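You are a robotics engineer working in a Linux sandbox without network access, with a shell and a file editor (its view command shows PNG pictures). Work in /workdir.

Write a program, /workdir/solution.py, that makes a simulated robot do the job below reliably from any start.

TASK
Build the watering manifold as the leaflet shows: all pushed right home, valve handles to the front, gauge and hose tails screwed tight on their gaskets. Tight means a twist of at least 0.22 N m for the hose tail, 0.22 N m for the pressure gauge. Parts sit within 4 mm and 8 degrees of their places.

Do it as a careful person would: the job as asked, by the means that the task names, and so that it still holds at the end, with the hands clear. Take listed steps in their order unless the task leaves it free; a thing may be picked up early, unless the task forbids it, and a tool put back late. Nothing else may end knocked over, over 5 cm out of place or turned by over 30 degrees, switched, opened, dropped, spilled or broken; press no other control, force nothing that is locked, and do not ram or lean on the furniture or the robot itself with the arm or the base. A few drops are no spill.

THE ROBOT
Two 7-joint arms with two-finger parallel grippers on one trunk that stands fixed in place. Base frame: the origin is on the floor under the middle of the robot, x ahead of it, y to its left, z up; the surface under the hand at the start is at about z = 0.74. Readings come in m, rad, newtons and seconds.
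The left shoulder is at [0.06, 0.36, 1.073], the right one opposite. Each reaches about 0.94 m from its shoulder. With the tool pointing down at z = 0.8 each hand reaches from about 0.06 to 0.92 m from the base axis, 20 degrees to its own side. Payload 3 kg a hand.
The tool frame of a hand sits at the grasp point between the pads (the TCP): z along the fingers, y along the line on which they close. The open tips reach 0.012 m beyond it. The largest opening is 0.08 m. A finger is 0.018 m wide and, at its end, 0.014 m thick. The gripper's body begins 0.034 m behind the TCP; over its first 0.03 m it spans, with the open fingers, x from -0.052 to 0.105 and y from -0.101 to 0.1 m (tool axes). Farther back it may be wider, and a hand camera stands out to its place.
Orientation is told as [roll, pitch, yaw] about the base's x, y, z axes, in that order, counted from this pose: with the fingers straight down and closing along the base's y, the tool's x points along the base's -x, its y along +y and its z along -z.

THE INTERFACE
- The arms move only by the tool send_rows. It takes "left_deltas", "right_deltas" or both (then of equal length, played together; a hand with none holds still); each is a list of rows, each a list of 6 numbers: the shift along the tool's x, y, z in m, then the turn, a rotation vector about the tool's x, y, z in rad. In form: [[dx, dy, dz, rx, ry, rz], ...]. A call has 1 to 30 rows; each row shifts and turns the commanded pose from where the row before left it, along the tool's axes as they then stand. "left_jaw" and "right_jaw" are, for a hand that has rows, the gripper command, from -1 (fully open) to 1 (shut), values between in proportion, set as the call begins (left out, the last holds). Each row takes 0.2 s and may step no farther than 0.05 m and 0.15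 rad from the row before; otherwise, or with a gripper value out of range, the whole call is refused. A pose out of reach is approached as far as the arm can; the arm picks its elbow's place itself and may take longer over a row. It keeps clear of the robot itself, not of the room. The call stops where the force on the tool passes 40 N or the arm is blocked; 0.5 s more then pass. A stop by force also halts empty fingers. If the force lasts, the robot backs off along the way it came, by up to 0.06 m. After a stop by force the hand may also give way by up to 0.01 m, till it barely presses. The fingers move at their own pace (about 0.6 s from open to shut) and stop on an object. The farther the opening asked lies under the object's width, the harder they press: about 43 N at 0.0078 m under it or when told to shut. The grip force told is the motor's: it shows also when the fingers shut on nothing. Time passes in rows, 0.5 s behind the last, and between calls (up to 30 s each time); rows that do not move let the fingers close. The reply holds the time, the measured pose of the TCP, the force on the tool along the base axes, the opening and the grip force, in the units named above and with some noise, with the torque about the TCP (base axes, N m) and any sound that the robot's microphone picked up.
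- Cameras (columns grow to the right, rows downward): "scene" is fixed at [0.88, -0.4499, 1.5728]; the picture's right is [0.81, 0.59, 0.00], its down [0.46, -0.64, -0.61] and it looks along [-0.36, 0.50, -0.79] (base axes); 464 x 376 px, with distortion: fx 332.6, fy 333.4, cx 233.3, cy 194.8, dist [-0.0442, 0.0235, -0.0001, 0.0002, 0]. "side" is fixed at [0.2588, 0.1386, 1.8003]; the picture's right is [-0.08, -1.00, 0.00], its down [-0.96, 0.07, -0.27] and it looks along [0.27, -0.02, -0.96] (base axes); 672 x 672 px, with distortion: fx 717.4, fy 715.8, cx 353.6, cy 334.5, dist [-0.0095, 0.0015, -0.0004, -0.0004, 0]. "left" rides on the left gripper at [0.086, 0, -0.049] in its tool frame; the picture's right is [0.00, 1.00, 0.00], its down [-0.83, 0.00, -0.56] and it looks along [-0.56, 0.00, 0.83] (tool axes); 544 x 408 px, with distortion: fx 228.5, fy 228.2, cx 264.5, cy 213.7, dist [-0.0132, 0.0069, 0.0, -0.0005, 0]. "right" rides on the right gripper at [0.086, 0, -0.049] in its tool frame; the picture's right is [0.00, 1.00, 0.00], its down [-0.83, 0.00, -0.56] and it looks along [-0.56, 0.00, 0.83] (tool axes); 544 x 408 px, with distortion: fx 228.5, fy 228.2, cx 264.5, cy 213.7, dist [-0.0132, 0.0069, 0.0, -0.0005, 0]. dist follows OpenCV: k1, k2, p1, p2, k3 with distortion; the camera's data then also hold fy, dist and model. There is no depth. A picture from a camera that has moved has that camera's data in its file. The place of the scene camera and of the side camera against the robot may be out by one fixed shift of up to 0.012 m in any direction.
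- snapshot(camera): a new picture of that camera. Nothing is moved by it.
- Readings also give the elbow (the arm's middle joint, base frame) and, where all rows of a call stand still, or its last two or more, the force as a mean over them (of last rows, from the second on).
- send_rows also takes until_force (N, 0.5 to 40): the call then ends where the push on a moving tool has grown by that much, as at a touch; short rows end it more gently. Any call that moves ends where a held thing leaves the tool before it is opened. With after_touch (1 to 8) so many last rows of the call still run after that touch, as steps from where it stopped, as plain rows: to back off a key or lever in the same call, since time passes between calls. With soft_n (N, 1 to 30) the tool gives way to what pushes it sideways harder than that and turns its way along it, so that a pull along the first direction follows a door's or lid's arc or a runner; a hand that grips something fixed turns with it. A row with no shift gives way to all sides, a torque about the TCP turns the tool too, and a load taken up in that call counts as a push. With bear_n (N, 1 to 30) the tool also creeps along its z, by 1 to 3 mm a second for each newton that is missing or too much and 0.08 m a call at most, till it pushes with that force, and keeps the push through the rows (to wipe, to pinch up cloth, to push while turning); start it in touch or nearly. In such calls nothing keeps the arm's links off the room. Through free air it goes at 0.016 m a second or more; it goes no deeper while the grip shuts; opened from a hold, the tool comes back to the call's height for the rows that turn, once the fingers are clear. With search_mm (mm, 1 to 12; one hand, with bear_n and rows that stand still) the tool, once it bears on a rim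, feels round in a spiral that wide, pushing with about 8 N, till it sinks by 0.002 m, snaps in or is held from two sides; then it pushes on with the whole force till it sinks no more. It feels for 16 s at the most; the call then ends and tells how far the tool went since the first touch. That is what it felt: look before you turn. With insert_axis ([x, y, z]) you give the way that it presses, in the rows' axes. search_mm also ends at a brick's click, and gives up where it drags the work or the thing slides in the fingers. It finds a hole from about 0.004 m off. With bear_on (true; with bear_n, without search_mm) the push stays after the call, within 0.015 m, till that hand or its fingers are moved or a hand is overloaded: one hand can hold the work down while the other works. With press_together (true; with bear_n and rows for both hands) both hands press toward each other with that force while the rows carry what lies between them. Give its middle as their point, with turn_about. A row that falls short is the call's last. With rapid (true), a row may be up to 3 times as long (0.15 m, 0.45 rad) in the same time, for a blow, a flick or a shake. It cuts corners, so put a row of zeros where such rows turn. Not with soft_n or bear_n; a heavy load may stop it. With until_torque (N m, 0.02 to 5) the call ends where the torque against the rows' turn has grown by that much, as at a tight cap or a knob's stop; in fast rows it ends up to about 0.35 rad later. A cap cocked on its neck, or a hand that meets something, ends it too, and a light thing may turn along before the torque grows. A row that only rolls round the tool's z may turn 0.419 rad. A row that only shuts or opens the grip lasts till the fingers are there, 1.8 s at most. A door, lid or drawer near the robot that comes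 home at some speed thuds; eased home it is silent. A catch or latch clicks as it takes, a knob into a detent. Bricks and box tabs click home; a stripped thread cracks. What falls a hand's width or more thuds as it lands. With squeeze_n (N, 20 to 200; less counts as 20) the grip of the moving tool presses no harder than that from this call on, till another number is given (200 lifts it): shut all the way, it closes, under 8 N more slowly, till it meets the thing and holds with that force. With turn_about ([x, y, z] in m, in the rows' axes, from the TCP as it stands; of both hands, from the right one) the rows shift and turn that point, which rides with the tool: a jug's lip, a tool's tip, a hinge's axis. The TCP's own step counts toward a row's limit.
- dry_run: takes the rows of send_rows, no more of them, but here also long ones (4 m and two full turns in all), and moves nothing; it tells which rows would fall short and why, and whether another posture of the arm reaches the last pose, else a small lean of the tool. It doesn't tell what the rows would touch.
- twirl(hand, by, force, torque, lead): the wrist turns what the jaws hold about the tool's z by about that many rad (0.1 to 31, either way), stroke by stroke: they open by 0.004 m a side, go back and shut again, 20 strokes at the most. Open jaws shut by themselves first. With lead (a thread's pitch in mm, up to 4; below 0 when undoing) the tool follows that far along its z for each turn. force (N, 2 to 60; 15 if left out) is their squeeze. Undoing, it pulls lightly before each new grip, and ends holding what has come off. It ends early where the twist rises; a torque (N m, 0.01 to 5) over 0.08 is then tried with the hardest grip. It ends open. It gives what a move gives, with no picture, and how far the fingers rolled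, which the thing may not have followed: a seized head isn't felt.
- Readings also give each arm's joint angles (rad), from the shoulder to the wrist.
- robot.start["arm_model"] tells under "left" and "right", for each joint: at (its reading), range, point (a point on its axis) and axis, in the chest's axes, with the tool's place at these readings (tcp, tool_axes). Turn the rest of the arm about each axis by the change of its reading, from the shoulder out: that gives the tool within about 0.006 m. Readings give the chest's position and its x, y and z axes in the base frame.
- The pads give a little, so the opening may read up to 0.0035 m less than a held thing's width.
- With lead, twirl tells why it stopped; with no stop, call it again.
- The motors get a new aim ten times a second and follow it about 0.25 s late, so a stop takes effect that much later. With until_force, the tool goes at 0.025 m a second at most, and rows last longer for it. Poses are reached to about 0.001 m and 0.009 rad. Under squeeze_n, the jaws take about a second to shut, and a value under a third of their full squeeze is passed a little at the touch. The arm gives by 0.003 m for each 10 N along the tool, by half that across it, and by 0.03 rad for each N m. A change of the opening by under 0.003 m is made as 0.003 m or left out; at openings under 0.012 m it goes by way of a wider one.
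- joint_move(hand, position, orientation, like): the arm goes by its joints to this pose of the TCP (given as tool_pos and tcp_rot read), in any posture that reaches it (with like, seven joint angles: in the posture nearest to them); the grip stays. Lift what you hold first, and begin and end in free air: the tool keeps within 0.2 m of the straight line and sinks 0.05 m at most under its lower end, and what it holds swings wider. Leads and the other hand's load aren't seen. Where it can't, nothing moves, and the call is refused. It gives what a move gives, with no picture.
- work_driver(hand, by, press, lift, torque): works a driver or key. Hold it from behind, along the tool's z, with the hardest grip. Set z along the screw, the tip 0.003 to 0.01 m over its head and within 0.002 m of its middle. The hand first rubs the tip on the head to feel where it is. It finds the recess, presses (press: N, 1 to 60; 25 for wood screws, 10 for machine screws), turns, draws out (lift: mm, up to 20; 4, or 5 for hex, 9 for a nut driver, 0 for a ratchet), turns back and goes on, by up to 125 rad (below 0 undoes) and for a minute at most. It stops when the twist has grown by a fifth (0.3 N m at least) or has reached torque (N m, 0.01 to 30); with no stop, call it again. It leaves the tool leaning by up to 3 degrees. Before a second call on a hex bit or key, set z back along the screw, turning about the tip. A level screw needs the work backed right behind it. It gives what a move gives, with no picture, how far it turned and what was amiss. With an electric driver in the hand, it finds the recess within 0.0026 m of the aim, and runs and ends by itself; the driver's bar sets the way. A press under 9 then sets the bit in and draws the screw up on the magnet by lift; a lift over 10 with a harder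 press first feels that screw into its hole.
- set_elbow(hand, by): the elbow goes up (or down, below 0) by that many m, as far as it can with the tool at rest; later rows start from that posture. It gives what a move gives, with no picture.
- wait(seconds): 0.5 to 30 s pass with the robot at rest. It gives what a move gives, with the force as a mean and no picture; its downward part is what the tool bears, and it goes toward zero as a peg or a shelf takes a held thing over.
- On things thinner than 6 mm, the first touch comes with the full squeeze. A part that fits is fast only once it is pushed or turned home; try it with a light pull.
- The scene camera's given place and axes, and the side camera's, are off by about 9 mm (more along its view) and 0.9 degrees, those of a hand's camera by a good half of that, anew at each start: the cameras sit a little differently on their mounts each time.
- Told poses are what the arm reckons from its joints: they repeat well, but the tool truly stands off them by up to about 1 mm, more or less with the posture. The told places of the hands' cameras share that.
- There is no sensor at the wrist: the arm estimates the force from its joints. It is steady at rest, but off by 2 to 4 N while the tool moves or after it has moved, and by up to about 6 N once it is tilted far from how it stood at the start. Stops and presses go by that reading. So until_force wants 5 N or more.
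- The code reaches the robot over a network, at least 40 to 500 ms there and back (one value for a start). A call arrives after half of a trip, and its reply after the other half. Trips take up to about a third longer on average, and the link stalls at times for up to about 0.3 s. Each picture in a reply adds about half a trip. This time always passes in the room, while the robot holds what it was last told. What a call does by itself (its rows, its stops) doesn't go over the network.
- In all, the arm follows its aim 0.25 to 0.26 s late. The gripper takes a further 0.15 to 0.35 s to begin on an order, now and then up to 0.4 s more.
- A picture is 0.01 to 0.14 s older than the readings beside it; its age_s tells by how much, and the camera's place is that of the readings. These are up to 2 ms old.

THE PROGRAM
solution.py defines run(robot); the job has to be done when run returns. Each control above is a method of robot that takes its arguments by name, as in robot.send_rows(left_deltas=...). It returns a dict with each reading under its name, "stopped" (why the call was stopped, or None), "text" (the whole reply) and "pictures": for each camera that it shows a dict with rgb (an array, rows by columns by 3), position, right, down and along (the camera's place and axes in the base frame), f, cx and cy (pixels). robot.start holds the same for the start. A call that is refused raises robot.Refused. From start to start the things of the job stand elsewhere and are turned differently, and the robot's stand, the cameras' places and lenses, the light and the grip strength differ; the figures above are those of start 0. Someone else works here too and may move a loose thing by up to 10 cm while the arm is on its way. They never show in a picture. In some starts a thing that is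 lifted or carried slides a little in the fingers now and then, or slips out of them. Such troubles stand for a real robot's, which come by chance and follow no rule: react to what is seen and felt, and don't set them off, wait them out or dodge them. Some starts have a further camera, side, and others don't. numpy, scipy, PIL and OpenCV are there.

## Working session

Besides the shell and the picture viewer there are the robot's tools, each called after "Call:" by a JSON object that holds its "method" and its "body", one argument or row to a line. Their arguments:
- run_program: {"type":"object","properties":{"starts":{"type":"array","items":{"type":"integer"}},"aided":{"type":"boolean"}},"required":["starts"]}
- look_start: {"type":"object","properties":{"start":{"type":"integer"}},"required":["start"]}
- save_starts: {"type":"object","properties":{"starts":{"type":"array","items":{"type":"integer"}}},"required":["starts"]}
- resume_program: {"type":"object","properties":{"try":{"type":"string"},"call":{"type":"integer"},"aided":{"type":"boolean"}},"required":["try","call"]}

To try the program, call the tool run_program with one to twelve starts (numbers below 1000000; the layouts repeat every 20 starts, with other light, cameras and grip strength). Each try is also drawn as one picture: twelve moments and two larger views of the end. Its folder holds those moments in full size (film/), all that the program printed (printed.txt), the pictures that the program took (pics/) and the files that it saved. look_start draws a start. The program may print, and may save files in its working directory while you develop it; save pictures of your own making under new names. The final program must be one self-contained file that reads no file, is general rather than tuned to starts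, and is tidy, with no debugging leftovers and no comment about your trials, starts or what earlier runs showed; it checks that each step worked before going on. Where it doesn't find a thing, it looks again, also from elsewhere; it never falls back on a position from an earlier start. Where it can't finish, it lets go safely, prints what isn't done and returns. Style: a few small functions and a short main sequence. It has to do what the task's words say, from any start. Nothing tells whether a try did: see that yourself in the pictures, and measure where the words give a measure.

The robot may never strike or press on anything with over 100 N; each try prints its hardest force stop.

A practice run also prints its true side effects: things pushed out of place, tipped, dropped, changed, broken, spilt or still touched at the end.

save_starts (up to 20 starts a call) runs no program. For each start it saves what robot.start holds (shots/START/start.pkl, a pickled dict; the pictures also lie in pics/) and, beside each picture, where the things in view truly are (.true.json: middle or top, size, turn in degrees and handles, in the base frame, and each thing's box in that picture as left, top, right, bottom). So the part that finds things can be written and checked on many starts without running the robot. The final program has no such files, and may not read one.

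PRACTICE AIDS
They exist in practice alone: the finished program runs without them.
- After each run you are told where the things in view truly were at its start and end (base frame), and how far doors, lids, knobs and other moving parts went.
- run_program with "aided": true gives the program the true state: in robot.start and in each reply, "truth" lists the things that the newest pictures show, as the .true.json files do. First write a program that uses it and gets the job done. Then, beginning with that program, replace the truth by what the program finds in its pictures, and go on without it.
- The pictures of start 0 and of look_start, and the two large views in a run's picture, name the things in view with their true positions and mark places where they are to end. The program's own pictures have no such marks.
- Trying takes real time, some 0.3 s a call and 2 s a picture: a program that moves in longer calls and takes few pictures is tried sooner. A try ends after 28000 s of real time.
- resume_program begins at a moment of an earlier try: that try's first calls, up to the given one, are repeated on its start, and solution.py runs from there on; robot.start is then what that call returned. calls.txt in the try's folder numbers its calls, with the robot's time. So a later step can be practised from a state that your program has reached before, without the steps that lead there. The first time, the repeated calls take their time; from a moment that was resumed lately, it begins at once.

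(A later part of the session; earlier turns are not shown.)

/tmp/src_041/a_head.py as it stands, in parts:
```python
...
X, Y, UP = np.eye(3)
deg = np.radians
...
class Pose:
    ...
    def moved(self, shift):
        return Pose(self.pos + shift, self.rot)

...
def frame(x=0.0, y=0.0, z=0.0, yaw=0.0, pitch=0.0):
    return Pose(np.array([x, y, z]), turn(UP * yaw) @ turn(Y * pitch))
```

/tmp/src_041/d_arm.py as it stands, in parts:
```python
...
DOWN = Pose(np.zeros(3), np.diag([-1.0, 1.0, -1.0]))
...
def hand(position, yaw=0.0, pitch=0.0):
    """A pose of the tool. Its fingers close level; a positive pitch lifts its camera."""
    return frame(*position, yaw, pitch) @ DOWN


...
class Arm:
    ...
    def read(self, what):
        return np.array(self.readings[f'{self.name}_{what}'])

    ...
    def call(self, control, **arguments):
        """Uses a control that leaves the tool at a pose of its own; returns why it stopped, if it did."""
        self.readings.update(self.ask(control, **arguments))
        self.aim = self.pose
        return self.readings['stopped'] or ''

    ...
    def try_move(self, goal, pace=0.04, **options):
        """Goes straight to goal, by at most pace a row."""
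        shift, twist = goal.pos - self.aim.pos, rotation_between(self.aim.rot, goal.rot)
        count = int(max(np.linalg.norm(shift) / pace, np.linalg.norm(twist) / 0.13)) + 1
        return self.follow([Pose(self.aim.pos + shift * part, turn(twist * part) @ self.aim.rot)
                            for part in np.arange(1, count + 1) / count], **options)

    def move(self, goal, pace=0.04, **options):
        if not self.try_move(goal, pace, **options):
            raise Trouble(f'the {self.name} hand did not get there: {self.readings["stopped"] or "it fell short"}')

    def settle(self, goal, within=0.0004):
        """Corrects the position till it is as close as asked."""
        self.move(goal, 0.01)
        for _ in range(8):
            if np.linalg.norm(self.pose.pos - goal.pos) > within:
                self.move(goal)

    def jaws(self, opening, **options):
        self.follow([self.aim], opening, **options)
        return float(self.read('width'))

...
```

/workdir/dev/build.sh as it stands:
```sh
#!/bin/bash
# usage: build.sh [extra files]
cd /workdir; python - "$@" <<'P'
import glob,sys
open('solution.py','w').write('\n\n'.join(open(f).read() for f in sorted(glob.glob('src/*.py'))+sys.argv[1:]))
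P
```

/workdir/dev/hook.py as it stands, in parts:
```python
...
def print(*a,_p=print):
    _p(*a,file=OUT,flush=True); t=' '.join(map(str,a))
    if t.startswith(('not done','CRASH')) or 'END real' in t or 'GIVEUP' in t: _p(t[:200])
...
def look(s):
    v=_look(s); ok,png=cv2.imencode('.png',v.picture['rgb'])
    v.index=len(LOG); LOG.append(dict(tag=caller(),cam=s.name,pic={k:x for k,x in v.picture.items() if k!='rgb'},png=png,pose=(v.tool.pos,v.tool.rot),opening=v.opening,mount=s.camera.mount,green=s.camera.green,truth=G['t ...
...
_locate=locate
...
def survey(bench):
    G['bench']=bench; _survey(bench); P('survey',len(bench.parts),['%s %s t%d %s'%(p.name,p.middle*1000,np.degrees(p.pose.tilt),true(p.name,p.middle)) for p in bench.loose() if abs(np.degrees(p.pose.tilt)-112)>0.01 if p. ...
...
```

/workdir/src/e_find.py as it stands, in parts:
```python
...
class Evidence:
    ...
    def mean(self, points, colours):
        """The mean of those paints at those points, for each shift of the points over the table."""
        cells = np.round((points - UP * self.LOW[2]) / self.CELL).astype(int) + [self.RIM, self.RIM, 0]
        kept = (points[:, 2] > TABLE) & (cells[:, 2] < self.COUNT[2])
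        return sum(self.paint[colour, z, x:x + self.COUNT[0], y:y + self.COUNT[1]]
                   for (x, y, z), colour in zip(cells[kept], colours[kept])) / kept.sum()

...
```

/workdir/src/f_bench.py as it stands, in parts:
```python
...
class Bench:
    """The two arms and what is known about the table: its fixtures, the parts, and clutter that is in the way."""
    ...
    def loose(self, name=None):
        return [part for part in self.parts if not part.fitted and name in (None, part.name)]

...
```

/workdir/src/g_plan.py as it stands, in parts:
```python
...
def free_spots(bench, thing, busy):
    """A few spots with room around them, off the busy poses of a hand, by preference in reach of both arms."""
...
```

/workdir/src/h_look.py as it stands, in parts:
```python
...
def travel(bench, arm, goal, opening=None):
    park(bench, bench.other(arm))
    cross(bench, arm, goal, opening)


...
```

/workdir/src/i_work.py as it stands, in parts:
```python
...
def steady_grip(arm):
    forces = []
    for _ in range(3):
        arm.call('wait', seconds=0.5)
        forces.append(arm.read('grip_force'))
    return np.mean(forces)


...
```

View /workdir/v/a.png

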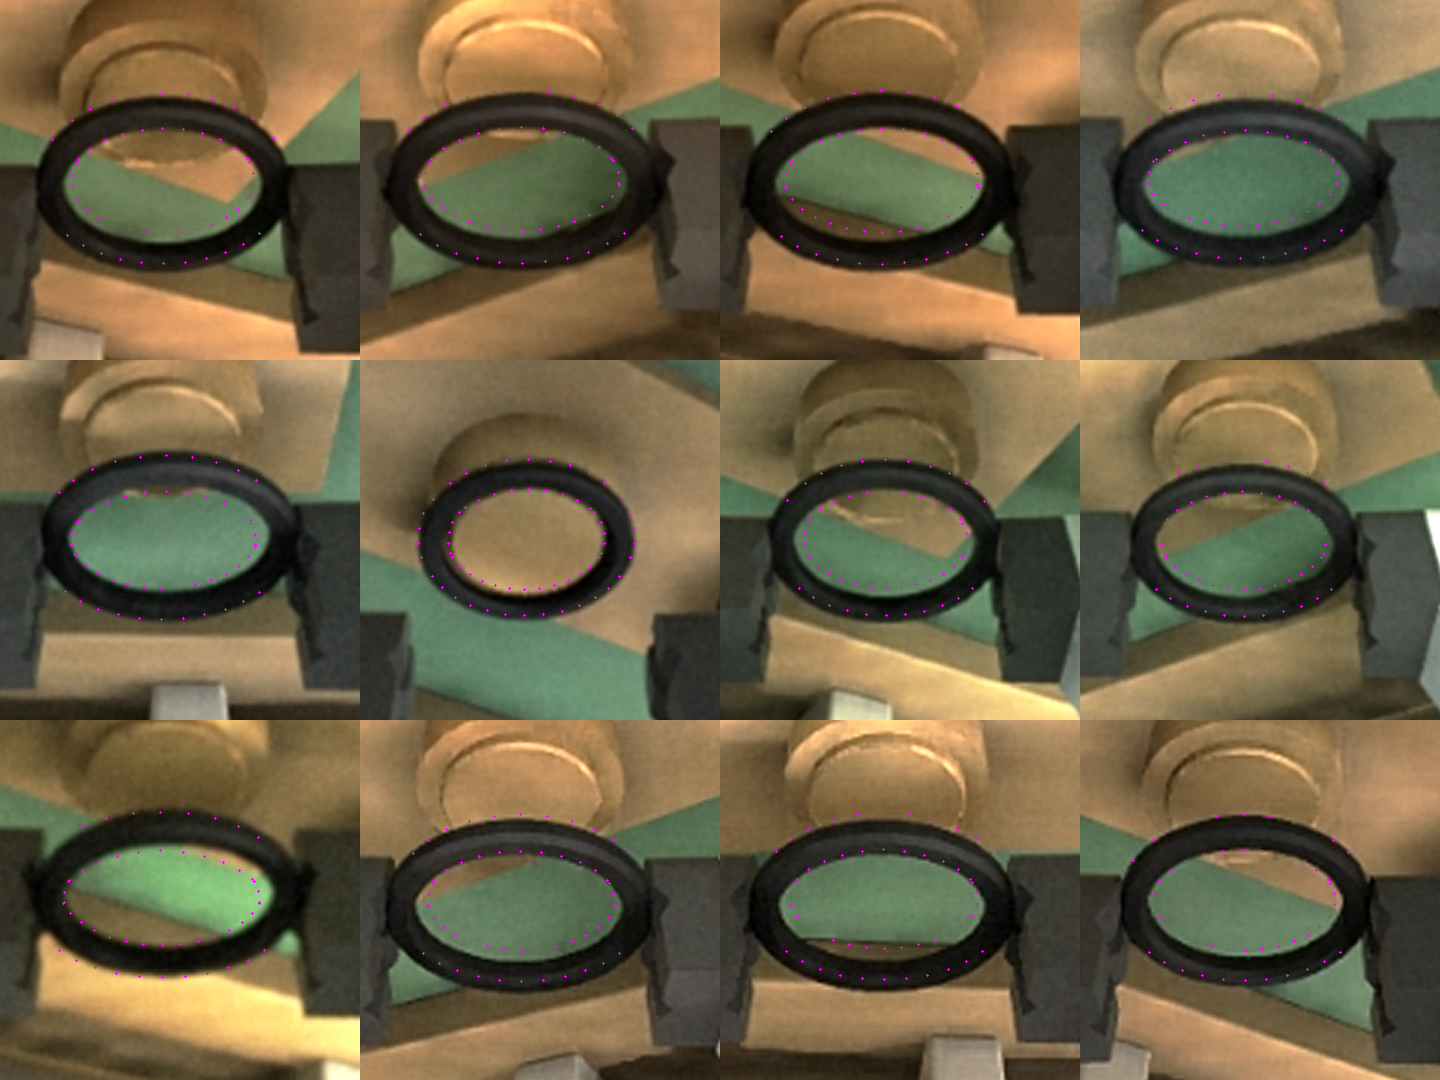

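```bash
cd /workdir && cat > dev/ring7.py <<'E'
def tr(pos):
    T=[t for t in G['truth'] if t['name']=='black gasket']; t=min(T,key=lambda t:np.linalg.norm(np.array(t['centre'])-pos)); return np.array(t['centre']),t['yaw'],t['tilt']
def trial(arm,pose,ringpos,tag,start):
    width=start; L=[]; h=pose.pos[2]-ringpos[2]
    for attempt in range(25):
        arm.move(pose,opening=0.04); arm.jaws(width); F=[arm.read('grip_force')]
        while len(F)<4 and 0.45<np.mean(F)<2.2: arm.call('wait',seconds=0.5); F.append(arm.read('grip_force'))
        L.append('%.1f>%.1f/%.1f'%(width*1000-30,arm.read('width')*1000-30,np.mean(F)))
        if 0.55<np.mean(F)<1.9: break
        width+=0.0002 if np.mean(F)>1.9 else -0.0001
    arm.try_move(pose.moved(UP*0.014),0.002); arm.try_move(pose.moved(UP*0.014))
    arm.look(); c1,y1,t1=tr(arm.pose.pos); d1=(c1-arm.pose.pos+UP*h)@pose.rot; d2=d1; t2=t1
    if d1[2]<0.008:
        for s in (UP*0.06,UP*0.0): arm.try_move(pose.moved(UP*0.014+s))
        arm.try_move(pose.moved(UP*0.014)); arm.call('wait',seconds=6)
        arm.look(); c2,y2,t2=tr(arm.pose.pos); d2=(c2-arm.pose.pos+UP*h)@pose.rot
    print('SAY',tag,'dy%d'%((np.degrees((pose@DOWN).yaw)-y1+15)%30-15),'%.1f %.1f'%(d1[2]*1000,d2[2]*1000),'t%d'%t2,'n%d'%len(L),L[-1]); print('   all',' '.join(L))
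    return d2
def main(robot):
    bench=Bench(robot); G['bench']=bench; survey(bench); rng=np.random.default_rng(int(bench.fixtures[1].pose.yaw*1e5)%1000)
    rings=bench.loose('gasket'); h=0.005; k=0
    for ring in rings:
        arm=bench.arms[int(ring.pose.pos[1]<0.03)]
        try:
            for n in range(4):
                off=(5,10,15,-8)[n]; ring.pose=Pose(ring.pose.pos,ring.pose.rot)
                if n==0: travel(bench,arm,hand(ring.pose.pos+UP*0.06,bench.fixtures[1].pose.yaw),0.05)
                else: arm.move(hand(ring.pose.pos+UP*0.06,bench.fixtures[1].pose.yaw),opening=0.05)
                _locate(ring,arm.look()); c0,y0,t0=tr(ring.pose.pos); yaw=deg((y0+15)%30-15+off)
                pose=hand(ring.pose.pos+UP*h,yaw); arm.move(pose.moved(UP*0.02)); arm.move(pose,0.005); arm.settle(pose)
                d2=trial(arm,pose,ring.pose.pos,'peg off%d'%off,0.0345)
                if n==3 and abs(d2[2])<0.005 and k<2:
                    k+=1; spot=next(free_spots(bench,ring,()))+UP*0.742
                    travel(bench,arm,hand(spot+UP*0.03,0)); arm.try_move(hand(spot+UP*0.012,0),0.004); arm.jaws(0.05)
                    ring.pose=frame(*spot)
                    for m in range(4):
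                        yaw=deg(rng.uniform(-15,15)); arm.move(hand(ring.pose.pos+UP*0.06,yaw),opening=0.05); _locate(ring,arm.look())
                        pose=hand(ring.pose.pos+UP*0.0135,yaw); arm.move(pose.moved(UP*0.01)); arm.settle(pose); arm.try_move(pose.moved(-UP*0.008),0.002,until_force=6); z=arm.pose.pos[2]
                        pose=pose.moved(UP*(z+0.0004-pose.pos[2])); arm.settle(pose)
                        trial(arm,pose,ring.pose.pos,'table z%.1f'%(z*1000),0.0345); arm.try_move(pose.moved(UP*0.001),0.003); arm.jaws(0.05)
                    arm.move(pose.moved(UP*0.04)); break
                if abs(d2[2])<0.008:
                    arm.settle(pose.moved(-pose.rot@d2+UP*0.008)); arm.try_move(pose.moved(-pose.rot@d2+UP*0.001),0.002)
                arm.jaws(0.05); arm.move(pose.moved(UP*0.04))
        except Trouble as t:
            print('SAY trouble',t); arm.jaws(0.05); arm.try_move(arm.aim.moved(UP*0.04))
E
dev/build.sh dev/hook.py dev/ring7.py
```

```text
(no output)
```

Call:
{"method": "run_program", "body": {
  "starts": [4,11,2],
  "aided": true
}}

```text
start 4: the program ran to its end; ended at 1263 s after 950 calls; force stops 1, the hardest at 40 N; side effects: none; picture: runs/044_start4/film.png
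truly, at the start (base frame, m): white riser middle [0.624, 0.365, 0.775], turned 35.0 degrees; red outlet valve middle [0.714, 0.268, 0.778], turned 163.0 degrees; black gasket middle [0.52, 0.236, 0.761], turned -88.0 degrees; white riser middle [0.755, 0.092, 0.775], turned -179.0 degrees; blue outlet valve middle [0.692, 0.377, 0.778], turned 166.0 degrees; black gasket middle [0.523, 0.171, 0.761], turned -88.0 degrees; white riser middle [0.393, 0.142, 0.775], turned -83.0 degrees; yellow outlet valve middle [0.417, 0.23, 0.778], turned -86.0 degrees; black gasket middle [0.525, 0.106, 0.761], turned -88.0 degrees; white riser middle [0.46, 0.317, 0.775], turned 35.0 degrees; threaded adaptor middle [0.356, 0.065, 0.765], turned -55.0 degrees; black gasket middle [0.528, 0.041, 0.761], turned -88.0 degrees; grey stop end middle [0.729, 0.031, 0.754], turned 69.0 degrees; hose tail middle [0.449, 0.064, 0.761], turned -100.0 degrees; hose tail middle [0.517, -0.079, 0.754], turned 7.0 degrees; hose tail middle [0.365, -0.111, 0.754], turned -162.0 degrees
truly, at the end (base frame, m): white riser middle [0.624, 0.365, 0.775], turned 35.0 degrees; red outlet valve middle [0.714, 0.268, 0.778], turned 163.0 degrees; black gasket middle [0.418, -0.285, 0.742], turned -105.0 degrees; white riser middle [0.755, 0.092, 0.775], turned -179.0 degrees; blue outlet valve middle [0.692, 0.377, 0.778], turned 166.0 degrees; black gasket middle [0.528, 0.096, 0.761], turned -92.0 degrees; white riser middle [0.393, 0.142, 0.775], turned -83.0 degrees; yellow outlet valve middle [0.42, 0.23, 0.778], turned -85.0 degrees; black gasket middle [0.528, 0.11, 0.761], turned -78.0 degrees; white riser middle [0.46, 0.317, 0.775], turned 35.0 degrees; threaded adaptor middle [0.356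, 0.065, 0.765], turned -55.0 degrees; black gasket middle [0.53, 0.046, 0.761], turned -83.0 degrees; grey stop end middle [0.729, 0.031, 0.754], turned 69.0 degrees; hose tail middle [0.449, 0.064, 0.761], turned -100.0 degrees; hose tail middle [0.517, -0.079, 0.754], turned 7.0 degrees; hose tail middle [0.365, -0.111, 0.754], turned -162.0 degrees
1263 #950 END real 1279

start 11: the program ran to its end; ended at 1243 s after 832 calls; force stops 2, the hardest at 40 N; side effects: mf ring on the floor; picture: runs/044_start11/film.png
truly, at the start (base frame, m): white riser middle [0.644, 0.507, 0.775], turned 143.0 degrees; red outlet valve middle [0.713, 0.335, 0.778], turned -74.0 degrees; black gasket middle [0.5, 0.184, 0.761], turned -89.0 degrees; white riser middle [0.522, 0.523, 0.775], turned 165.0 degrees; blue outlet valve middle [0.509, 0.429, 0.778], turned -18.0 degrees; black gasket middle [0.502, 0.119, 0.761], turned -89.0 degrees; white riser middle [0.679, 0.137, 0.775], turned -122.0 degrees; yellow outlet valve middle [0.408, 0.281, 0.778], turned -87.0 degrees; black gasket middle [0.503, 0.054, 0.761], turned -89.0 degrees; white riser middle [0.45, -0.099, 0.775], turned 156.0 degrees; threaded adaptor middle [0.46, -0.199, 0.765], turned 44.0 degrees; black gasket middle [0.505, -0.011, 0.761], turned -89.0 degrees; grey stop end middle [0.66, -0.239, 0.754], turned 148.0 degrees; hose tail middle [0.426, 0.09, 0.754], turned 21.0 degrees; hose tail middle [0.537, -0.087, 0.754], turned -2.0 degrees; hose tail middle [0.374, -0.056, 0.761], turned -127.0 degrees
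truly, at the end (base frame, m): white riser middle [0.644, 0.507, 0.775], turned 143.0 degrees; red outlet valve middle [0.713, 0.335, 0.778], turned -74.0 degrees; black gasket middle [0.503, 0.182, 0.761], turned -93.0 degrees; white riser middle [0.522, 0.523, 0.775], turned 165.0 degrees; blue outlet valve middle [0.509, 0.429, 0.778], turned -18.0 degrees; black gasket middle [0.721, 0.626, 0.018], turned -120.0 degrees; white riser middle [0.679, 0.137, 0.775], turned -122.0 degrees; yellow outlet valve middle [0.419, 0.282, 0.777], turned -86.0 degrees; black gasket middle [0.377, 0.189, 0.742], turned -44.0 degrees; white riser middle [0.45, -0.099, 0.775], turned 156.0 degrees; threaded adaptor middle [0.46, -0.199, 0.765], turned 44.0 degrees; black gasket middle [0.499, -0.015, 0.759], turned 136.0 degrees; grey stop end middle [0.66, -0.239, 0.754], turned 148.0 degrees; hose tail middle [0.426, 0.09, 0.754], turned 21.0 degrees; hose tail middle [0.537, -0.087, 0.754], turned -2.0 degrees; hose tail middle [0.374, -0.056, 0.761], turned -127.0 degrees
1242 #832 END real 1208

start 2: the program ran to its end; ended at 911 s after 704 calls; force stops 0; side effects: none; picture: runs/044_start2/film.png
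truly, at the start (base frame, m): white riser middle [0.315, 0.234, 0.775], turned -1.0 degrees; red outlet valve middle [0.638, 0.215, 0.778], turned 47.0 degrees; black gasket middle [0.469, 0.053, 0.761], turned -95.0 degrees; white riser middle [0.651, 0.013, 0.775], turned 44.0 degrees; blue outlet valve middle [0.515, 0.313, 0.778], turned 24.0 degrees; black gasket middle [0.464, -0.012, 0.761], turned -95.0 degrees; white riser middle [0.513, 0.153, 0.775], turned -164.0 degrees; yellow outlet valve middle [0.439, 0.224, 0.778], turned -56.0 degrees; black gasket middle [0.458, -0.077, 0.761], turned -95.0 degrees; white riser middle [0.309, -0.173, 0.775], turned 89.0 degrees; threaded adaptor middle [0.648, -0.229, 0.765], turned -136.0 degrees; black gasket middle [0.452, -0.141, 0.761], turned -95.0 degrees; grey stop end middle [0.649, -0.091, 0.754], turned 7.0 degrees; hose tail middle [0.35, -0.08, 0.761], turned -102.0 degrees; hose tail middle [0.422, -0.265, 0.754], turned -174.0 degrees; hose tail middle [0.341, -0.257, 0.761], turned -64.0 degrees
truly, at the end (base frame, m): white riser middle [0.315, 0.234, 0.775], turned -1.0 degrees; red outlet valve middle [0.638, 0.215, 0.778], turned 47.0 degrees; black gasket middle [0.471, 0.05, 0.762], turned -96.0 degrees; white riser middle [0.651, 0.013, 0.775], turned 44.0 degrees; blue outlet valve middle [0.515, 0.313, 0.778], turned 24.0 degrees; black gasket middle [0.339, 0.137, 0.744], turned -14.0 degrees; white riser middle [0.513, 0.153, 0.775], turned -164.0 degrees; yellow outlet valve middle [0.439, 0.224, 0.778], turned -56.0 degrees; black gasket middle [0.358, 0.15, 0.742], turned -60.0 degrees; white riser middle [0.309, -0.173, 0.775], turned 89.0 degrees; threaded adaptor middle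 [0.648, -0.229, 0.765], turned -136.0 degrees; black gasket middle [0.45, -0.143, 0.761], turned -91.0 degrees; grey stop end middle [0.649, -0.091, 0.754], turned 7.0 degrees; hose tail middle [0.35, -0.08, 0.761], turned -102.0 degrees; hose tail middle [0.422, -0.265, 0.754], turned -174.0 degrees; hose tail middle [0.341, -0.257, 0.761], turned -64.0 degrees
 911 #704 END real 935
```

```bash
cd /workdir && for d in runs/044_*; do echo $d; grep "^SAY" $d/full.txt | sed -E 's/SAY //' | cut -c1-60 | paste - - - ; done;  grep -h -A1 "SAY peg off15\|SAY table" runs/044_start4/full.txt | grep all | cut -c1-250 | head -12; grep -h "40 N\|heard" runs/044_*/full.txt | sed -E 's/ +/ /g' | cut -c1-200
```

```text
runs/044_start11
peg off5 dy5 0.6 0.0 t0 n1 4.5>4.3/1.0	peg off10 dy10 0.6 -0.4 t0 n1 4.5>4.8/1.5	peg off15 dy-14 1.8 2.0 t0 n1 4.5>5.0/1.4
peg off-8 dy-7 -0.4 12.6 t4 n11 4.4>4.7/0.6	peg off5 dy2 0.6 0.3 t0 n11 3.8>3.8/1.8	peg off10 dy0 13.5 13.5 t0 n25 3.9>3.8/0.0
peg off15 dy-11 -0.3 -0.4 t0 n25 4.5>4.8/0.2	peg off-8 dy-7 -0.3 -0.4 t1 n14 4.4>4.7/0.6	table z751.5 dy-11 0.4 0.5 t1 n5 4.1>4.5/0.6
table z751.6 dy-10 0.8 0.7 t0 n6 4.0>4.3/0.9	trouble the gasket is not seen where it should be	peg off5 dy-2 0.2 0.6 t0 n5 4.1>4.2/1.8
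peg off10 dy-10 11.2 11.2 t56 n1 4.5>4.7/1.9	peg off15 dy5 4.8 14.1 t0 n1 4.5>4.5/1.6	peg off-8 dy12 1.6 2.4 t2 n12 4.9>4.8/1.4
table z751.8 dy-2 -0.1 0.4 t0 n6 4.0>3.8/0.8	trouble the left hand did not get there: stopped in row 1 (l	peg off5 dy4 -0.2 0.4 t0 n1 4.5>4.3/1.0
peg off10 dy11 2.5 2.7 t12 n1 4.5>4.8/1.7	peg off15 dy13 0.9 0.6 t35 n1 4.5>5.0/1.0	peg off-8 dy4 15.5 15.5 t35 n8 5.9>6.7/1.9
runs/044_start2
peg off5 dy4 0.3 0.6 t1 n1 4.5>4.2/0.9	peg off10 dy9 -0.7 -0.4 t1 n7 4.5>4.7/0.9	peg off15 dy14 -0.9 -0.1 t0 n1 4.5>4.9/0.8
trouble the left hand did not get there: it fell short	peg off5 dy5 -0.2 -0.2 t0 n1 4.5>4.4/1.6	peg off10 dy9 0.1 -0.6 t2 n10 4.5>4.8/1.2
peg off15 dy-14 -0.3 -0.5 t1 n11 4.7>4.9/0.9	peg off-8 dy-4 -0.1 0.2 t1 n13 4.2>4.3/0.6	table z752.6 dy-10 -0.3 14.1 t0 n5 4.1>4.0/0.9
trouble the gasket is not seen where it should be	peg off5 dy0 13.5 13.5 t0 n3 4.6>4.3/0.6	peg off10 dy-3 1.9 13.6 t0 n1 4.5>4.6/1.7
peg off15 dy7 13.3 13.3 t0 n9 5.2>5.3/0.6	peg off-8 dy-7 1.1 1.6 t1 n1 4.5>4.6/1.6	table z756.8 dy-12 14.3 14.3 t0 n25 2.1>2.4/0.1
trouble the gasket is not seen where it should be	peg off5 dy0 -0.2 0.0 t0 n7 3.9>3.8/1.2	peg off10 dy9 0.1 0.9 t0 n4 4.5>4.8/0.6
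peg off15 dy-15 -0.3 -0.1 t1 n1 4.5>4.9/0.7	peg off-8 dy-7 0.4 -0.4 t0 n8 4.4>4.6/1.2	
runs/044_start4
peg off5 dy4 0.3 0.7 t0 n1 4.5>4.4/1.1	peg off10 dy9 -0.3 0.4 t0 n1 4.5>4.8/1.4	peg off15 dy14 -0.2 -0.2 t0 n1 4.5>5.0/0.8
peg off-8 dy-2 1.1 0.5 t0 n8 4.1>4.0/1.4	table z752.4 dy13 0.9 0.9 t1 n1 4.5>4.2/0.6	table z752.4 dy-14 -0.1 0.0 t0 n3 4.3>4.8/0.6
table z752.4 dy-1 14.3 14.3 t0 n11 3.5>3.6/0.6	table z752.4 dy-6 0.0 0.5 t0 n4 4.2>4.0/0.6	peg off5 dy4 0.0 -0.4 t0 n1 4.5>4.4/1.1
peg off10 dy10 -0.2 -0.3 t0 n1 4.5>4.8/1.2	peg off15 dy-15 -0.4 0.3 t1 n1 4.5>5.0/0.8	peg off-8 dy0 0.4 0.6 t0 n25 3.3>3.6/3.2
table z752.1 dy2 -0.1 0.2 t0 n5 4.1>4.0/0.7	table z752.5 dy9 0.5 1.1 t1 n1 4.5>4.4/0.6	table z752.4 dy-3 -0.2 -0.8 t1 n7 3.9>3.6/0.6
table z752.2 dy0 13.9 13.9 t0 n13 3.3>3.3/1.8	peg off5 dy1 14.0 14.0 t0 n1 4.5>4.8/0.8	peg off10 dy0 1.7 1.4 t1 n18 3.4>3.8/0.6
peg off15 dy-12 0.8 0.8 t0 n3 4.9>5.0/0.9	peg off-8 dy-7 0.9 2.9 t1 n2 4.4>4.8/1.5	peg off5 dy4 -0.3 14.0 t0 n7 4.2>4.4/0.6
peg off10 dy10 2.1 2.1 t1 n1 4.5>4.8/1.8	peg off15 dy-15 3.7 3.9 t1 n1 4.5>5.0/1.6	peg off-8 dy-8 0.6 0.6 t0 n4 4.5>4.8/0.8
   all 4.5>5.0/0.8
   all 4.5>4.2/0.6
   all 4.5>4.4/0.3 4.4>4.6/0.3 4.3>4.8/0.6
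   all 4.5>4.8/0.0 4.4>5.2/0.1 4.3>4.0/0.5 4.2>4.4/0.5 4.1>4.6/0.0 4.0>3.6/0.5 3.9>3.8/0.0 3.8>4.0/0.4 3.7>3.4/0.6 3.6>3.4/0.3 3.5>3.6/0.6
   all 4.5>4.8/0.3 4.4>4.8/0.4 4.3>4.0/0.6 4.2>4.0/0.6
   all 4.5>5.0/0.8
   all 4.5>4.8/0.1 4.4>4.8/0.1 4.3>4.8/0.1 4.2>4.0/0.4 4.1>4.0/0.7
   all 4.5>4.4/0.6
   all 4.5>4.6/0.4 4.4>4.6/0.0 4.3>4.6/0.0 4.2>4.6/0.0 4.1>4.6/0.0 4.0>4.6/0.0 3.9>3.6/0.6
   all 4.5>4.8/0.0 4.4>4.8/0.1 4.3>4.8/0.1 4.2>3.8/0.3 4.1>3.8/0.3 4.0>3.8/0.0 3.9>3.8/0.2 3.8>3.8/0.0 3.7>3.8/0.0 3.6>3.8/0.0 3.5>3.8/0.1 3.4>3.8/0.0 3.3>3.3/1.8
   all 4.5>3.8/31.8 4.7>5.0/2.1 4.9>5.0/0.9
   all 4.5>5.0/1.6
 980 #639 send_rows left [504.5 55.1 765.9] F [-0.4, -0.8, -0.3] w 0.0403 {'heard': 'thud, thud, thud'}
1018 #665 send_rows left [376.5 188.4 759.7] F [-0.2, -0.1, 0.1] w 0.0347 stopped in row 5 (left hand): the force on the tool passed its limit at 40 N (the readings are from after the stop) 
1074 #707 send_rows left [376.9 187.6 778.8] F [0.0, 0.3, 0.3] w 0.0498 stopped in row 1 (left hand): the force on the tool passed its limit at 40 N (the readings are from after the stop) 
SAY trouble the left hand did not get there: stopped in row 1 (left hand): the force on the tool passed its limit at 40 N (the readings are from after the stop); the commanded pose is now the measured
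 938 #706 send_rows left [527.2 106.8 767.2] F [0.0, 0.2, 1.4] w 0.0346 stopped in row 1 (left hand): the force on the tool passed its limit at 40 N (the readings are from after the stop) 
```

```bash
cd /workdir && for d in runs/044_*; do echo $d; grep "   all" $d/full.txt | awk 'NF>10' | cut -c8-330; done; for d in runs/01[7-9]* runs/02[01]*; do if grep -q " dt " $d/printed.txt; then echo $d; grep " dt " $d/printed.txt | cut -c1-70 | head -14; fi; done
```

```text
runs/044_start11
4.5>4.8/0.1 4.4>4.8/0.0 4.3>4.7/2.5 4.5>4.7/0.1 4.4>4.7/0.0 4.3>4.7/0.1 4.2>4.7/2.7 4.4>4.7/0.4 4.3>4.7/0.2 4.2>4.5/2.9 4.4>4.7/0.6
4.5>4.5/0.1 4.4>4.5/0.0 4.3>4.5/0.1 4.2>4.5/0.1 4.1>4.5/0.0 4.0>4.2/2.3 4.2>4.3/0.1 4.1>4.3/0.1 4.0>4.3/0.0 3.9>4.3/0.0 3.8>3.8/1.8
4.5>4.8/0.1 4.4>4.7/2.9 4.6>4.8/0.0 4.5>4.8/0.1 4.4>4.8/0.0 4.3>4.7/2.7 4.5>4.7/0.5 4.4>4.7/0.2 4.3>4.7/0.1 4.2>4.7/2.8 4.4>4.7/0.2 4.3>4.7/0.0 4.2>4.7/0.0 4.1>4.3/2.0 4.3>4.3/0.0 4.2>4.3/0.4 4.1>4.3/0.1 4.0>4.3/0.1 3.9>4.3/0.1 3.8>4.2/2.3 4.0>4.2/0.1 3.9>4.2/0.0 3.8>4.2/0.1 3.7>3.8/2.6 3.9>3.8/0.0
4.5>4.0/31.6 4.7>5.0/0.4 4.6>4.8/3.0 4.8>5.0/0.1 4.7>5.0/0.3 4.6>5.0/0.1 4.5>4.8/2.6 4.7>4.8/0.1 4.6>5.0/0.3 4.5>5.0/0.0 4.4>4.8/2.7 4.6>4.8/0.3 4.5>4.8/0.0 4.4>4.8/3.2 4.6>4.8/0.3 4.5>4.8/0.3 4.4>4.8/3.1 4.6>4.8/0.4 4.5>4.8/0.1 4.4>4.8/2.8 4.6>4.8/0.1 4.5>4.8/0.3 4.4>4.8/3.0 4.6>4.8/0.1 4.5>4.8/0.2
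4.5>4.8/0.1 4.4>4.8/0.1 4.3>4.7/2.3 4.5>4.8/0.4 4.4>4.8/0.2 4.3>4.8/0.1 4.2>4.7/2.9 4.4>4.7/0.4 4.3>4.8/0.4 4.2>4.7/2.9 4.4>4.7/0.5 4.3>4.7/0.2 4.2>4.5/2.6 4.4>4.7/0.6
4.5>7.2/10.2 4.7>7.1/9.2 4.9>7.2/7.7 5.1>7.2/7.0 5.3>7.2/6.7 5.5>5.4/0.2 5.4>5.4/0.1 5.3>5.4/0.1 5.2>5.4/0.1 5.1>5.4/0.0 5.0>5.4/0.1 4.9>4.8/1.4
runs/044_start2
4.5>4.8/2.2 4.7>4.9/0.4 4.6>4.9/0.1 4.5>4.9/0.1 4.4>4.7/3.2 4.6>4.8/0.3 4.5>4.8/0.0 4.4>4.9/0.1 4.3>4.6/2.5 4.5>4.8/1.2
4.5>5.0/0.2 4.4>4.8/3.5 4.6>5.0/0.4 4.5>4.4/10.1 4.7>4.9/2.2 4.9>5.0/0.4 4.8>5.0/0.1 4.7>5.0/0.2 4.6>5.0/0.1 4.5>4.7/2.4 4.7>4.9/0.9
4.5>4.9/0.1 4.4>4.6/3.1 4.6>4.6/0.4 4.5>4.7/0.2 4.4>4.7/0.4 4.3>4.7/0.1 4.2>4.4/2.8 4.4>4.6/0.5 4.3>4.6/0.1 4.2>4.6/0.1 4.1>4.6/0.0 4.0>4.2/2.4 4.2>4.3/0.6
4.5>4.4/0.0 4.4>4.4/0.1 4.3>4.4/0.0 4.2>4.4/0.1 4.1>4.4/0.0 4.0>4.4/0.1 3.9>3.4/0.0 3.8>3.4/0.1 3.7>3.4/0.0 3.6>3.4/0.0 3.5>3.4/0.0 3.4>3.4/0.2 3.3>3.4/0.1 3.2>3.4/0.0 3.1>3.4/0.1 3.0>3.4/0.0 2.9>2.4/0.1 2.8>2.4/0.1 2.7>2.4/0.0 2.6>2.4/0.0 2.5>2.4/0.0 2.4>2.4/0.0 2.3>2.4/0.0 2.2>2.4/0.0 2.1>2.4/0.1
runs/044_start4
4.5>4.8/0.0 4.4>5.2/0.1 4.3>4.0/0.5 4.2>4.4/0.5 4.1>4.6/0.0 4.0>3.6/0.5 3.9>3.8/0.0 3.8>4.0/0.4 3.7>3.4/0.6 3.6>3.4/0.3 3.5>3.6/0.6
4.5>5.0/0.1 4.4>4.6/2.3 4.6>4.8/0.3 4.5>4.8/0.0 4.4>4.8/0.1 4.3>4.8/0.0 4.2>4.8/0.0 4.1>4.4/2.6 4.3>4.6/0.3 4.2>4.6/0.3 4.1>4.6/0.1 4.0>4.4/2.6 4.2>4.4/0.1 4.1>4.4/0.0 4.0>4.4/0.1 3.9>4.4/0.2 3.8>4.4/0.0 3.7>3.8/2.2 3.9>3.8/0.2 3.8>3.8/0.0 3.7>3.8/0.0 3.6>3.8/0.1 3.5>3.8/0.0 3.4>3.8/0.0 3.3>3.6/3.2
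4.5>4.8/0.0 4.4>4.8/0.1 4.3>4.8/0.1 4.2>3.8/0.3 4.1>3.8/0.3 4.0>3.8/0.0 3.9>3.8/0.2 3.8>3.8/0.0 3.7>3.8/0.0 3.6>3.8/0.0 3.5>3.8/0.1 3.4>3.8/0.0 3.3>3.3/1.8
4.5>4.6/0.2 4.4>4.6/0.0 4.3>4.6/0.0 4.2>4.6/0.0 4.1>4.4/0.0 4.0>4.6/0.1 3.9>4.2/0.0 3.8>4.0/0.1 3.7>3.8/0.0 3.6>3.8/0.1 3.5>4.0/0.0 3.4>3.8/0.2 3.3>3.3/34.9 3.5>3.8/2.2 3.7>3.8/0.1 3.6>3.8/0.5 3.5>3.8/0.2 3.4>3.8/0.6
runs/019_start0
33.60 dt 1.7 33.8/0.0 33.8/0.1 33.8/0.0 33.8/0.0 33.8/0.1 
33.50 dt 1.0 33.8/0.1 33.8/0.0 33.8/0.1 33.8/0.1 33.8/0.1 
33.40 dt 0.9 33.8/0.1 33.8/0.1 33.8/0.0 33.8/0.1 33.8/0.0 
33.30 dt 0.9 32.9/0.0 32.9/0.2 32.9/0.1 32.9/0.0 32.9/0.0 
33.20 dt 1.2 32.9/0.0 32.9/0.0 32.9/0.1 32.9/0.1 32.9/0.1 
34.00 dt 1.2 33.8/0.0 33.8/0.1 33.8/0.1 33.8/0.1 33.8/0.1 
33.80 dt 0.9 33.8/0.1 33.8/0.0 33.8/0.1 33.8/0.0 33.8/0.1 
33.60 dt 1.2 33.8/0.0 33.8/0.1 33.8/0.1 33.8/0.1 33.8/0.0 
33.50 dt 0.9 33.8/0.1 33.8/0.1 33.8/0.0 33.8/0.1 33.8/0.0 
33.40 dt 1.2 33.8/0.0 33.8/0.1 33.8/0.1 33.8/0.0 33.8/0.0 
33.30 dt 1.3 33.8/3.6 33.8/3.7 33.8/2.9 33.8/3.7 33.8/3.5 
33.20 dt 1.0 32.9/41.3 32.9/39.8 32.9/39.8 32.9/40.0 32.9/40.2 
33.10 dt 1.1 33.8/3.6 33.8/3.3 33.8/3.4 33.8/4.0 33.8/3.2 
33.00 dt 1.1 33.5/4.2 33.5/4.0 33.5/4.2 33.5/4.1 33.5/3.7 
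```

```bash
cd /workdir && python - <<'E'
s=open('dev/ring7.py').read()
i=s.index("    width=start;"); j=s.index("    arm.try_move(pose.moved(UP*0.014),0.002)")
s=s[:i]+'''    firm=start; L=[]; h=pose.pos[2]-ringpos[2]
    for attempt in range(5):
        arm.move(pose,opening=0.04); w=arm.jaws(firm); f1=arm.read('grip_force'); arm.jaws(w+0.005); arm.jaws(w); F=steady_grip(arm)
        L.append('%.0f>%.1f/%.1f>%.1f/%.1f'%(firm*1000,w*1000-30,f1,arm.read('width')*1000-30,F))
        if 0.3<F<2.2: break
        firm+=0.001 if F>2 else -0.001
'''+s[j:]
s=s.replace("for n in range(4):\n                off=(5,10,15,-8)[n]","for n in range(5):\n                off=(0,0,0,0,8)[n]").replace("'peg off%d'%off,0.0345)","'peg',(0.032,0.031,0.033,0.032,0.032)[n])").replace("if n==3 and","if n==4 and").replace("'table z%.1f'%(z*1000),0.0345)","'table',0.032+0.001*(m%2))").replace("k<2","k<1")
s=s.replace("'t%d'%t2,'n%d'%len(L),L[-1])","'t%d'%t2,' '.join(L))")
open('dev/ring8.py','w').write(s)
E
dev/build.sh dev/hook.py dev/ring8.py
```

```text
(no output)
```

Call:
{"method": "run_program", "body": {
  "starts": [0,7,13],
  "aided": true
}}

```text
start 0: the program ran to its end; ended at 840 s after 731 calls; force stops 0; side effects: none; picture: runs/045_start0/film.png
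truly, at the start (base frame, m): white riser middle [0.524, 0.283, 0.775], turned 79.0 degrees; red outlet valve middle [0.756, 0.37, 0.778], turned -83.0 degrees; black gasket middle [0.516, 0.181, 0.761], turned -94.0 degrees; white riser middle [0.669, 0.391, 0.775], turned -35.0 degrees; blue outlet valve middle [0.533, 0.436, 0.778], turned -83.0 degrees; black gasket middle [0.512, 0.116, 0.761], turned -94.0 degrees; white riser middle [0.672, 0.279, 0.775], turned 74.0 degrees; yellow outlet valve middle [0.404, 0.283, 0.778], turned -81.0 degrees; black gasket middle [0.507, 0.051, 0.761], turned -94.0 degrees; white riser middle [0.492, 0.377, 0.775], turned -22.0 degrees; threaded adaptor middle [0.702, -0.305, 0.765], turned -90.0 degrees; black gasket middle [0.502, -0.014, 0.761], turned -94.0 degrees; grey stop end middle [0.461, -0.094, 0.754], turned 76.0 degrees; hose tail middle [0.392, 0.045, 0.761], turned -66.0 degrees; hose tail middle [0.528, -0.115, 0.761], turned -66.0 degrees; hose tail middle [0.396, -0.062, 0.761], turned -96.0 degrees
truly, at the end (base frame, m): white riser middle [0.525, 0.295, 0.775], turned 79.0 degrees; red outlet valve middle [0.756, 0.37, 0.778], turned -83.0 degrees; black gasket middle [0.517, 0.18, 0.761], turned -86.0 degrees; white riser middle [0.669, 0.391, 0.775], turned -35.0 degrees; blue outlet valve middle [0.533, 0.436, 0.778], turned -83.0 degrees; black gasket middle [0.513, 0.115, 0.761], turned -94.0 degrees; white riser middle [0.672, 0.279, 0.775], turned 74.0 degrees; yellow outlet valve middle [0.404, 0.283, 0.778], turned -81.0 degrees; black gasket middle [0.382, 0.166, 0.742], turned -104.0 degrees; white riser middle [0.492, 0.377, 0.775], turned -22.0 degrees; threaded adaptor middle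 [0.702, -0.305, 0.765], turned -90.0 degrees; black gasket middle [0.502, -0.012, 0.761], turned -94.0 degrees; grey stop end middle [0.461, -0.094, 0.754], turned 76.0 degrees; hose tail middle [0.392, 0.045, 0.761], turned -66.0 degrees; hose tail middle [0.528, -0.115, 0.761], turned -66.0 degrees; hose tail middle [0.396, -0.062, 0.761], turned -96.0 degrees
 840 #731 END real 847

start 7: the program ran to its end; ended at 813 s after 577 calls; force stops 1, the hardest at 40 N; side effects: none; picture: runs/045_start7/film.png
truly, at the start (base frame, m): white riser middle [0.566, 0.416, 0.775], turned 162.0 degrees; red outlet valve middle [0.694, 0.272, 0.778], turned -115.0 degrees; black gasket middle [0.466, 0.057, 0.761], turned -91.0 degrees; white riser middle [0.627, -0.05, 0.775], turned 130.0 degrees; blue outlet valve middle [0.404, 0.348, 0.778], turned 175.0 degrees; black gasket middle [0.465, -0.008, 0.761], turned -91.0 degrees; white riser middle [0.32, -0.287, 0.775], turned 3.0 degrees; yellow outlet valve middle [0.442, 0.15, 0.778], turned 49.0 degrees; black gasket middle [0.464, -0.073, 0.761], turned -91.0 degrees; white riser middle [0.391, -0.105, 0.775], turned 99.0 degrees; threaded adaptor middle [0.544, -0.368, 0.765], turned -50.0 degrees; black gasket middle [0.462, -0.138, 0.761], turned -91.0 degrees; grey stop end middle [0.696, 0.044, 0.754], turned -178.0 degrees; hose tail middle [0.39, -0.039, 0.761], turned -105.0 degrees; hose tail middle [0.31, -0.069, 0.754], turned -144.0 degrees; hose tail middle [0.396, -0.153, 0.761], turned -90.0 degrees
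truly, at the end (base frame, m): white riser middle [0.566, 0.416, 0.775], turned 162.0 degrees; red outlet valve middle [0.694, 0.272, 0.778], turned -115.0 degrees; black gasket middle [0.335, 0.067, 0.742], turned -97.0 degrees; white riser middle [0.627, -0.05, 0.775], turned 130.0 degrees; blue outlet valve middle [0.404, 0.348, 0.778], turned 175.0 degrees; black gasket middle [0.467, -0.003, 0.761], turned -92.0 degrees; white riser middle [0.32, -0.287, 0.775], turned 3.0 degrees; yellow outlet valve middle [0.425, 0.163, 0.777], turned 51.0 degrees; black gasket middle [0.465, -0.066, 0.761], turned -91.0 degrees; white riser middle [0.391, -0.105, 0.775], turned 99.0 degrees; threaded adaptor middle [0.544, -0.368, 0.765], turned -50.0 degrees; black gasket middle [0.464, -0.131, 0.761], turned -90.0 degrees; grey stop end middle [0.696, 0.044, 0.754], turned -178.0 degrees; hose tail middle [0.39, -0.039, 0.761], turned -105.0 degrees; hose tail middle [0.31, -0.069, 0.754], turned -144.0 degrees; hose tail middle [0.396, -0.153, 0.761], turned -90.0 degrees
 813 #577 END real 808

start 13: the program ran to its end; ended at 1021 s after 650 calls; force stops 0; side effects: none; picture: runs/045_start13/film.png
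truly, at the start (base frame, m): white riser middle [0.323, 0.193, 0.775], turned -66.0 degrees; red outlet valve middle [0.617, 0.327, 0.778], turned 158.0 degrees; black gasket middle [0.438, 0.149, 0.761], turned -88.0 degrees; white riser middle [0.347, 0.106, 0.775], turned -89.0 degrees; blue outlet valve middle [0.574, 0.406, 0.778], turned 93.0 degrees; black gasket middle [0.441, 0.084, 0.761], turned -88.0 degrees; white riser middle [0.405, 0.334, 0.775], turned 27.0 degrees; yellow outlet valve middle [0.455, 0.253, 0.778], turned -94.0 degrees; black gasket middle [0.443, 0.019, 0.761], turned -88.0 degrees; white riser middle [0.376, -0.196, 0.775], turned 93.0 degrees; threaded adaptor middle [0.756, -0.163, 0.765], turned -160.0 degrees; black gasket middle [0.445, -0.046, 0.761], turned -88.0 degrees; grey stop end middle [0.504, -0.326, 0.754], turned -51.0 degrees; hose tail middle [0.37, 0.02, 0.754], turned 57.0 degrees; hose tail middle [0.369, -0.084, 0.761], turned -67.0 degrees; hose tail middle [0.484, -0.195, 0.761], turned -113.0 degrees
truly, at the end (base frame, m): white riser middle [0.323, 0.193, 0.775], turned -66.0 degrees; red outlet valve middle [0.617, 0.327, 0.778], turned 158.0 degrees; black gasket middle [0.479, 0.069, 0.747], turned -75.0 degrees; white riser middle [0.347, 0.106, 0.775], turned -89.0 degrees; blue outlet valve middle [0.574, 0.406, 0.778], turned 93.0 degrees; black gasket middle [0.442, 0.084, 0.761], turned -88.0 degrees; white riser middle [0.405, 0.334, 0.775], turned 27.0 degrees; yellow outlet valve middle [0.457, 0.254, 0.778], turned -93.0 degrees; black gasket middle [0.444, 0.018, 0.761], turned -88.0 degrees; white riser middle [0.376, -0.196, 0.775], turned 93.0 degrees; threaded adaptor middle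 [0.756, -0.163, 0.765], turned -160.0 degrees; black gasket middle [0.446, -0.046, 0.761], turned -88.0 degrees; grey stop end middle [0.504, -0.326, 0.754], turned -51.0 degrees; hose tail middle [0.37, 0.02, 0.754], turned 57.0 degrees; hose tail middle [0.369, -0.084, 0.761], turned -67.0 degrees; hose tail middle [0.484, -0.195, 0.761], turned -113.0 degrees
1020 #650 END real 1081
```

```bash
cd /workdir && for d in runs/045_*; do echo $d; grep "^SAY" $d/full.txt | sed -E 's/SAY //' | cut -c1-100 | paste - - ; done; grep -h "40 N\|heard" runs/045_*/full.txt | sed -E 's/ +/ /g' | cut -c1-160
```

```text
runs/045_start0
peg dy0 0.0 0.0 t0 32>3.8/7.1>3.8/0.3	peg dy0 0.1 0.4 t0 31>3.2/10.8>3.8/2.1
peg dy0 -0.7 0.0 t0 33>3.8/3.7>3.8/0.8	peg dy0 1.2 1.4 t1 32>3.5/7.5>3.8/1.3
peg dy8 0.9 7.7 t1 32>4.1/10.3>4.7/2.0	peg dy0 0.7 0.5 t1 32>3.5/6.9>3.8/0.7
peg dy0 3.5 3.8 t1 31>3.2/10.4>3.8/1.9	peg dy0 -0.2 -0.2 t1 33>3.5/4.1>3.8/0.6
peg dy0 -0.2 -0.2 t0 32>3.5/7.6>3.8/1.0	trouble the left hand did not get there: it fell short
peg dy0 -0.2 0.1 t0 32>3.5/7.2>3.8/1.3	peg dy0 0.3 0.9 t0 31>3.5/11.4>3.8/1.5
peg dy-1 0.5 0.0 t0 33>3.8/3.5>3.8/0.7	peg dy0 -0.6 0.2 t0 32>3.5/7.5>3.8/0.7
peg dy8 1.3 3.4 t0 32>4.1/10.1>4.7/2.1	table dy9 14.0 14.0 t0 32>1.6/0.6>1.6/0.8
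table dy0 13.8 13.8 t0 33>2.9/0.2>2.9/0.8	table dy2 13.7 13.7 t0 32>1.9/1.1>1.9/0.7
table dy0 13.9 13.9 t0 33>2.9/1.1>2.9/0.5	peg dy0 -0.5 0.5 t0 32>3.5/6.7>3.8/1.0
peg dy0 0.1 0.4 t0 31>3.5/10.9>3.8/1.5	peg dy0 0.0 -0.5 t0 33>3.8/3.5>3.8/0.8
peg dy1 0.0 -0.2 t1 32>3.5/7.6>3.8/1.3	trouble the right hand did not get there: it fell short
runs/045_start13
peg dy0 -0.4 13.4 t0 32>3.3/9.6>3.3/29.4 33>3.0/29.2>3.6/2.5 34>3.9/0.5>3.9/0.0 33>3.6/2.9>3.9/0.3 3	peg dy0 0.0 0.0 t1 31>3.3/12.8>3.0/28.7 32>3.6/9.1>3.9/1.0
peg dy0 -0.4 -0.2 t0 33>3.6/3.4>3.9/0.1 32>3.6/4.5>3.9/0.9	peg dy0 -0.5 -0.2 t0 32>3.6/5.3>3.9/1.0
peg dy8 -0.1 -0.1 t1 32>4.2/8.8>4.7/1.9	trouble the gasket is not seen where it should be
peg dy0 0.4 -0.5 t0 32>3.6/9.3>3.9/1.0	peg dy0 -0.1 0.6 t0 31>3.6/12.1>3.9/0.6
trouble the left hand did not get there: it fell short	peg dy0 -0.9 0.3 t1 32>3.6/9.1>3.9/0.8
peg dy0 -0.3 0.2 t1 31>3.3/11.9>3.0/28.8 32>3.6/9.5>3.9/0.9	peg dy0 -0.2 -0.4 t1 33>3.6/3.0>3.9/0.2 32>3.6/5.8>3.9/0.6
peg dy0 0.1 -0.2 t0 32>3.6/5.7>3.9/0.4	peg dy8 0.1 0.3 t0 32>3.9/11.8>3.6/29.1 33>4.4/6.0>4.7/1.0
peg dy0 -0.3 -0.6 t0 32>3.6/6.5>3.9/1.0	peg dy0 -1.2 -0.2 t0 31>3.3/12.7>3.3/29.2 32>3.6/9.3>3.9/1.3
peg dy0 -0.9 6.4 t1 33>3.6/3.2>3.9/0.2 32>3.6/4.7>3.9/0.6	peg dy0 0.1 -0.7 t0 32>3.6/5.2>3.9/0.4
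peg dy8 0.2 -0.1 t0 32>4.2/12.3>4.7/2.2	
runs/045_start7
peg dy0 -0.9 -0.3 t0 32>14.0/0.0>14.5/0.1 31>3.5/12.5>3.8/1.6	peg dy0 -0.4 -0.9 t0 31>3.5/11.8>3.8/1.7
peg dy0 -0.1 -0.5 t0 33>3.8/4.0>3.8/0.6	peg dy0 0.3 0.6 t0 32>3.5/7.3>3.8/1.0
peg dy7 -0.5 -0.3 t0 32>4.0/11.8>4.5/2.8 33>4.3/6.8>4.5/1.6	table dy0 13.8 13.8 t0 32>1.8/0.6>2.0/0.5
table dy9 14.4 14.4 t0 33>3.0/0.6>3.0/0.2 32>2.3/1.5>2.3/0.6	table dy-5 14.3 14.3 t0 32>2.3/0.7>2.5/0.6
table dy4 0.4 -0.1 t0 33>3.5/0.9>3.8/1.2	peg dy0 -0.1 0.7 t0 32>3.5/6.6>3.8/1.1
peg dy0 0.1 -0.1 t0 31>3.5/12.4>3.8/1.3	trouble the right hand did not get there: it fell short
peg dy0 0.5 0.8 t0 32>3.5/6.9>3.8/0.7	peg dy0 0.0 -0.4 t0 31>3.5/16.0>3.8/1.2
peg dy0 0.3 -0.1 t0 33>3.8/3.7>3.8/0.4	peg dy0 0.2 -0.6 t0 32>3.3/6.1>3.8/1.3
trouble the right hand did not get there: it fell short	peg dy0 -0.3 0.1 t0 32>3.5/6.4>3.8/1.5
peg dy0 -0.3 -0.3 t0 31>3.5/12.4>3.8/1.8	peg dy0 -0.2 -0.2 t0 33>3.8/4.0>3.8/0.7
trouble the right hand did not get there: it fell short	
 124 #59 send_rows left [464.5 57.9 762.3] F [-0.1, 1.3, 0.4] w 0.044 stopped in row 1 (left hand): the force on the tool passed its limit at 40 N (the readings
```

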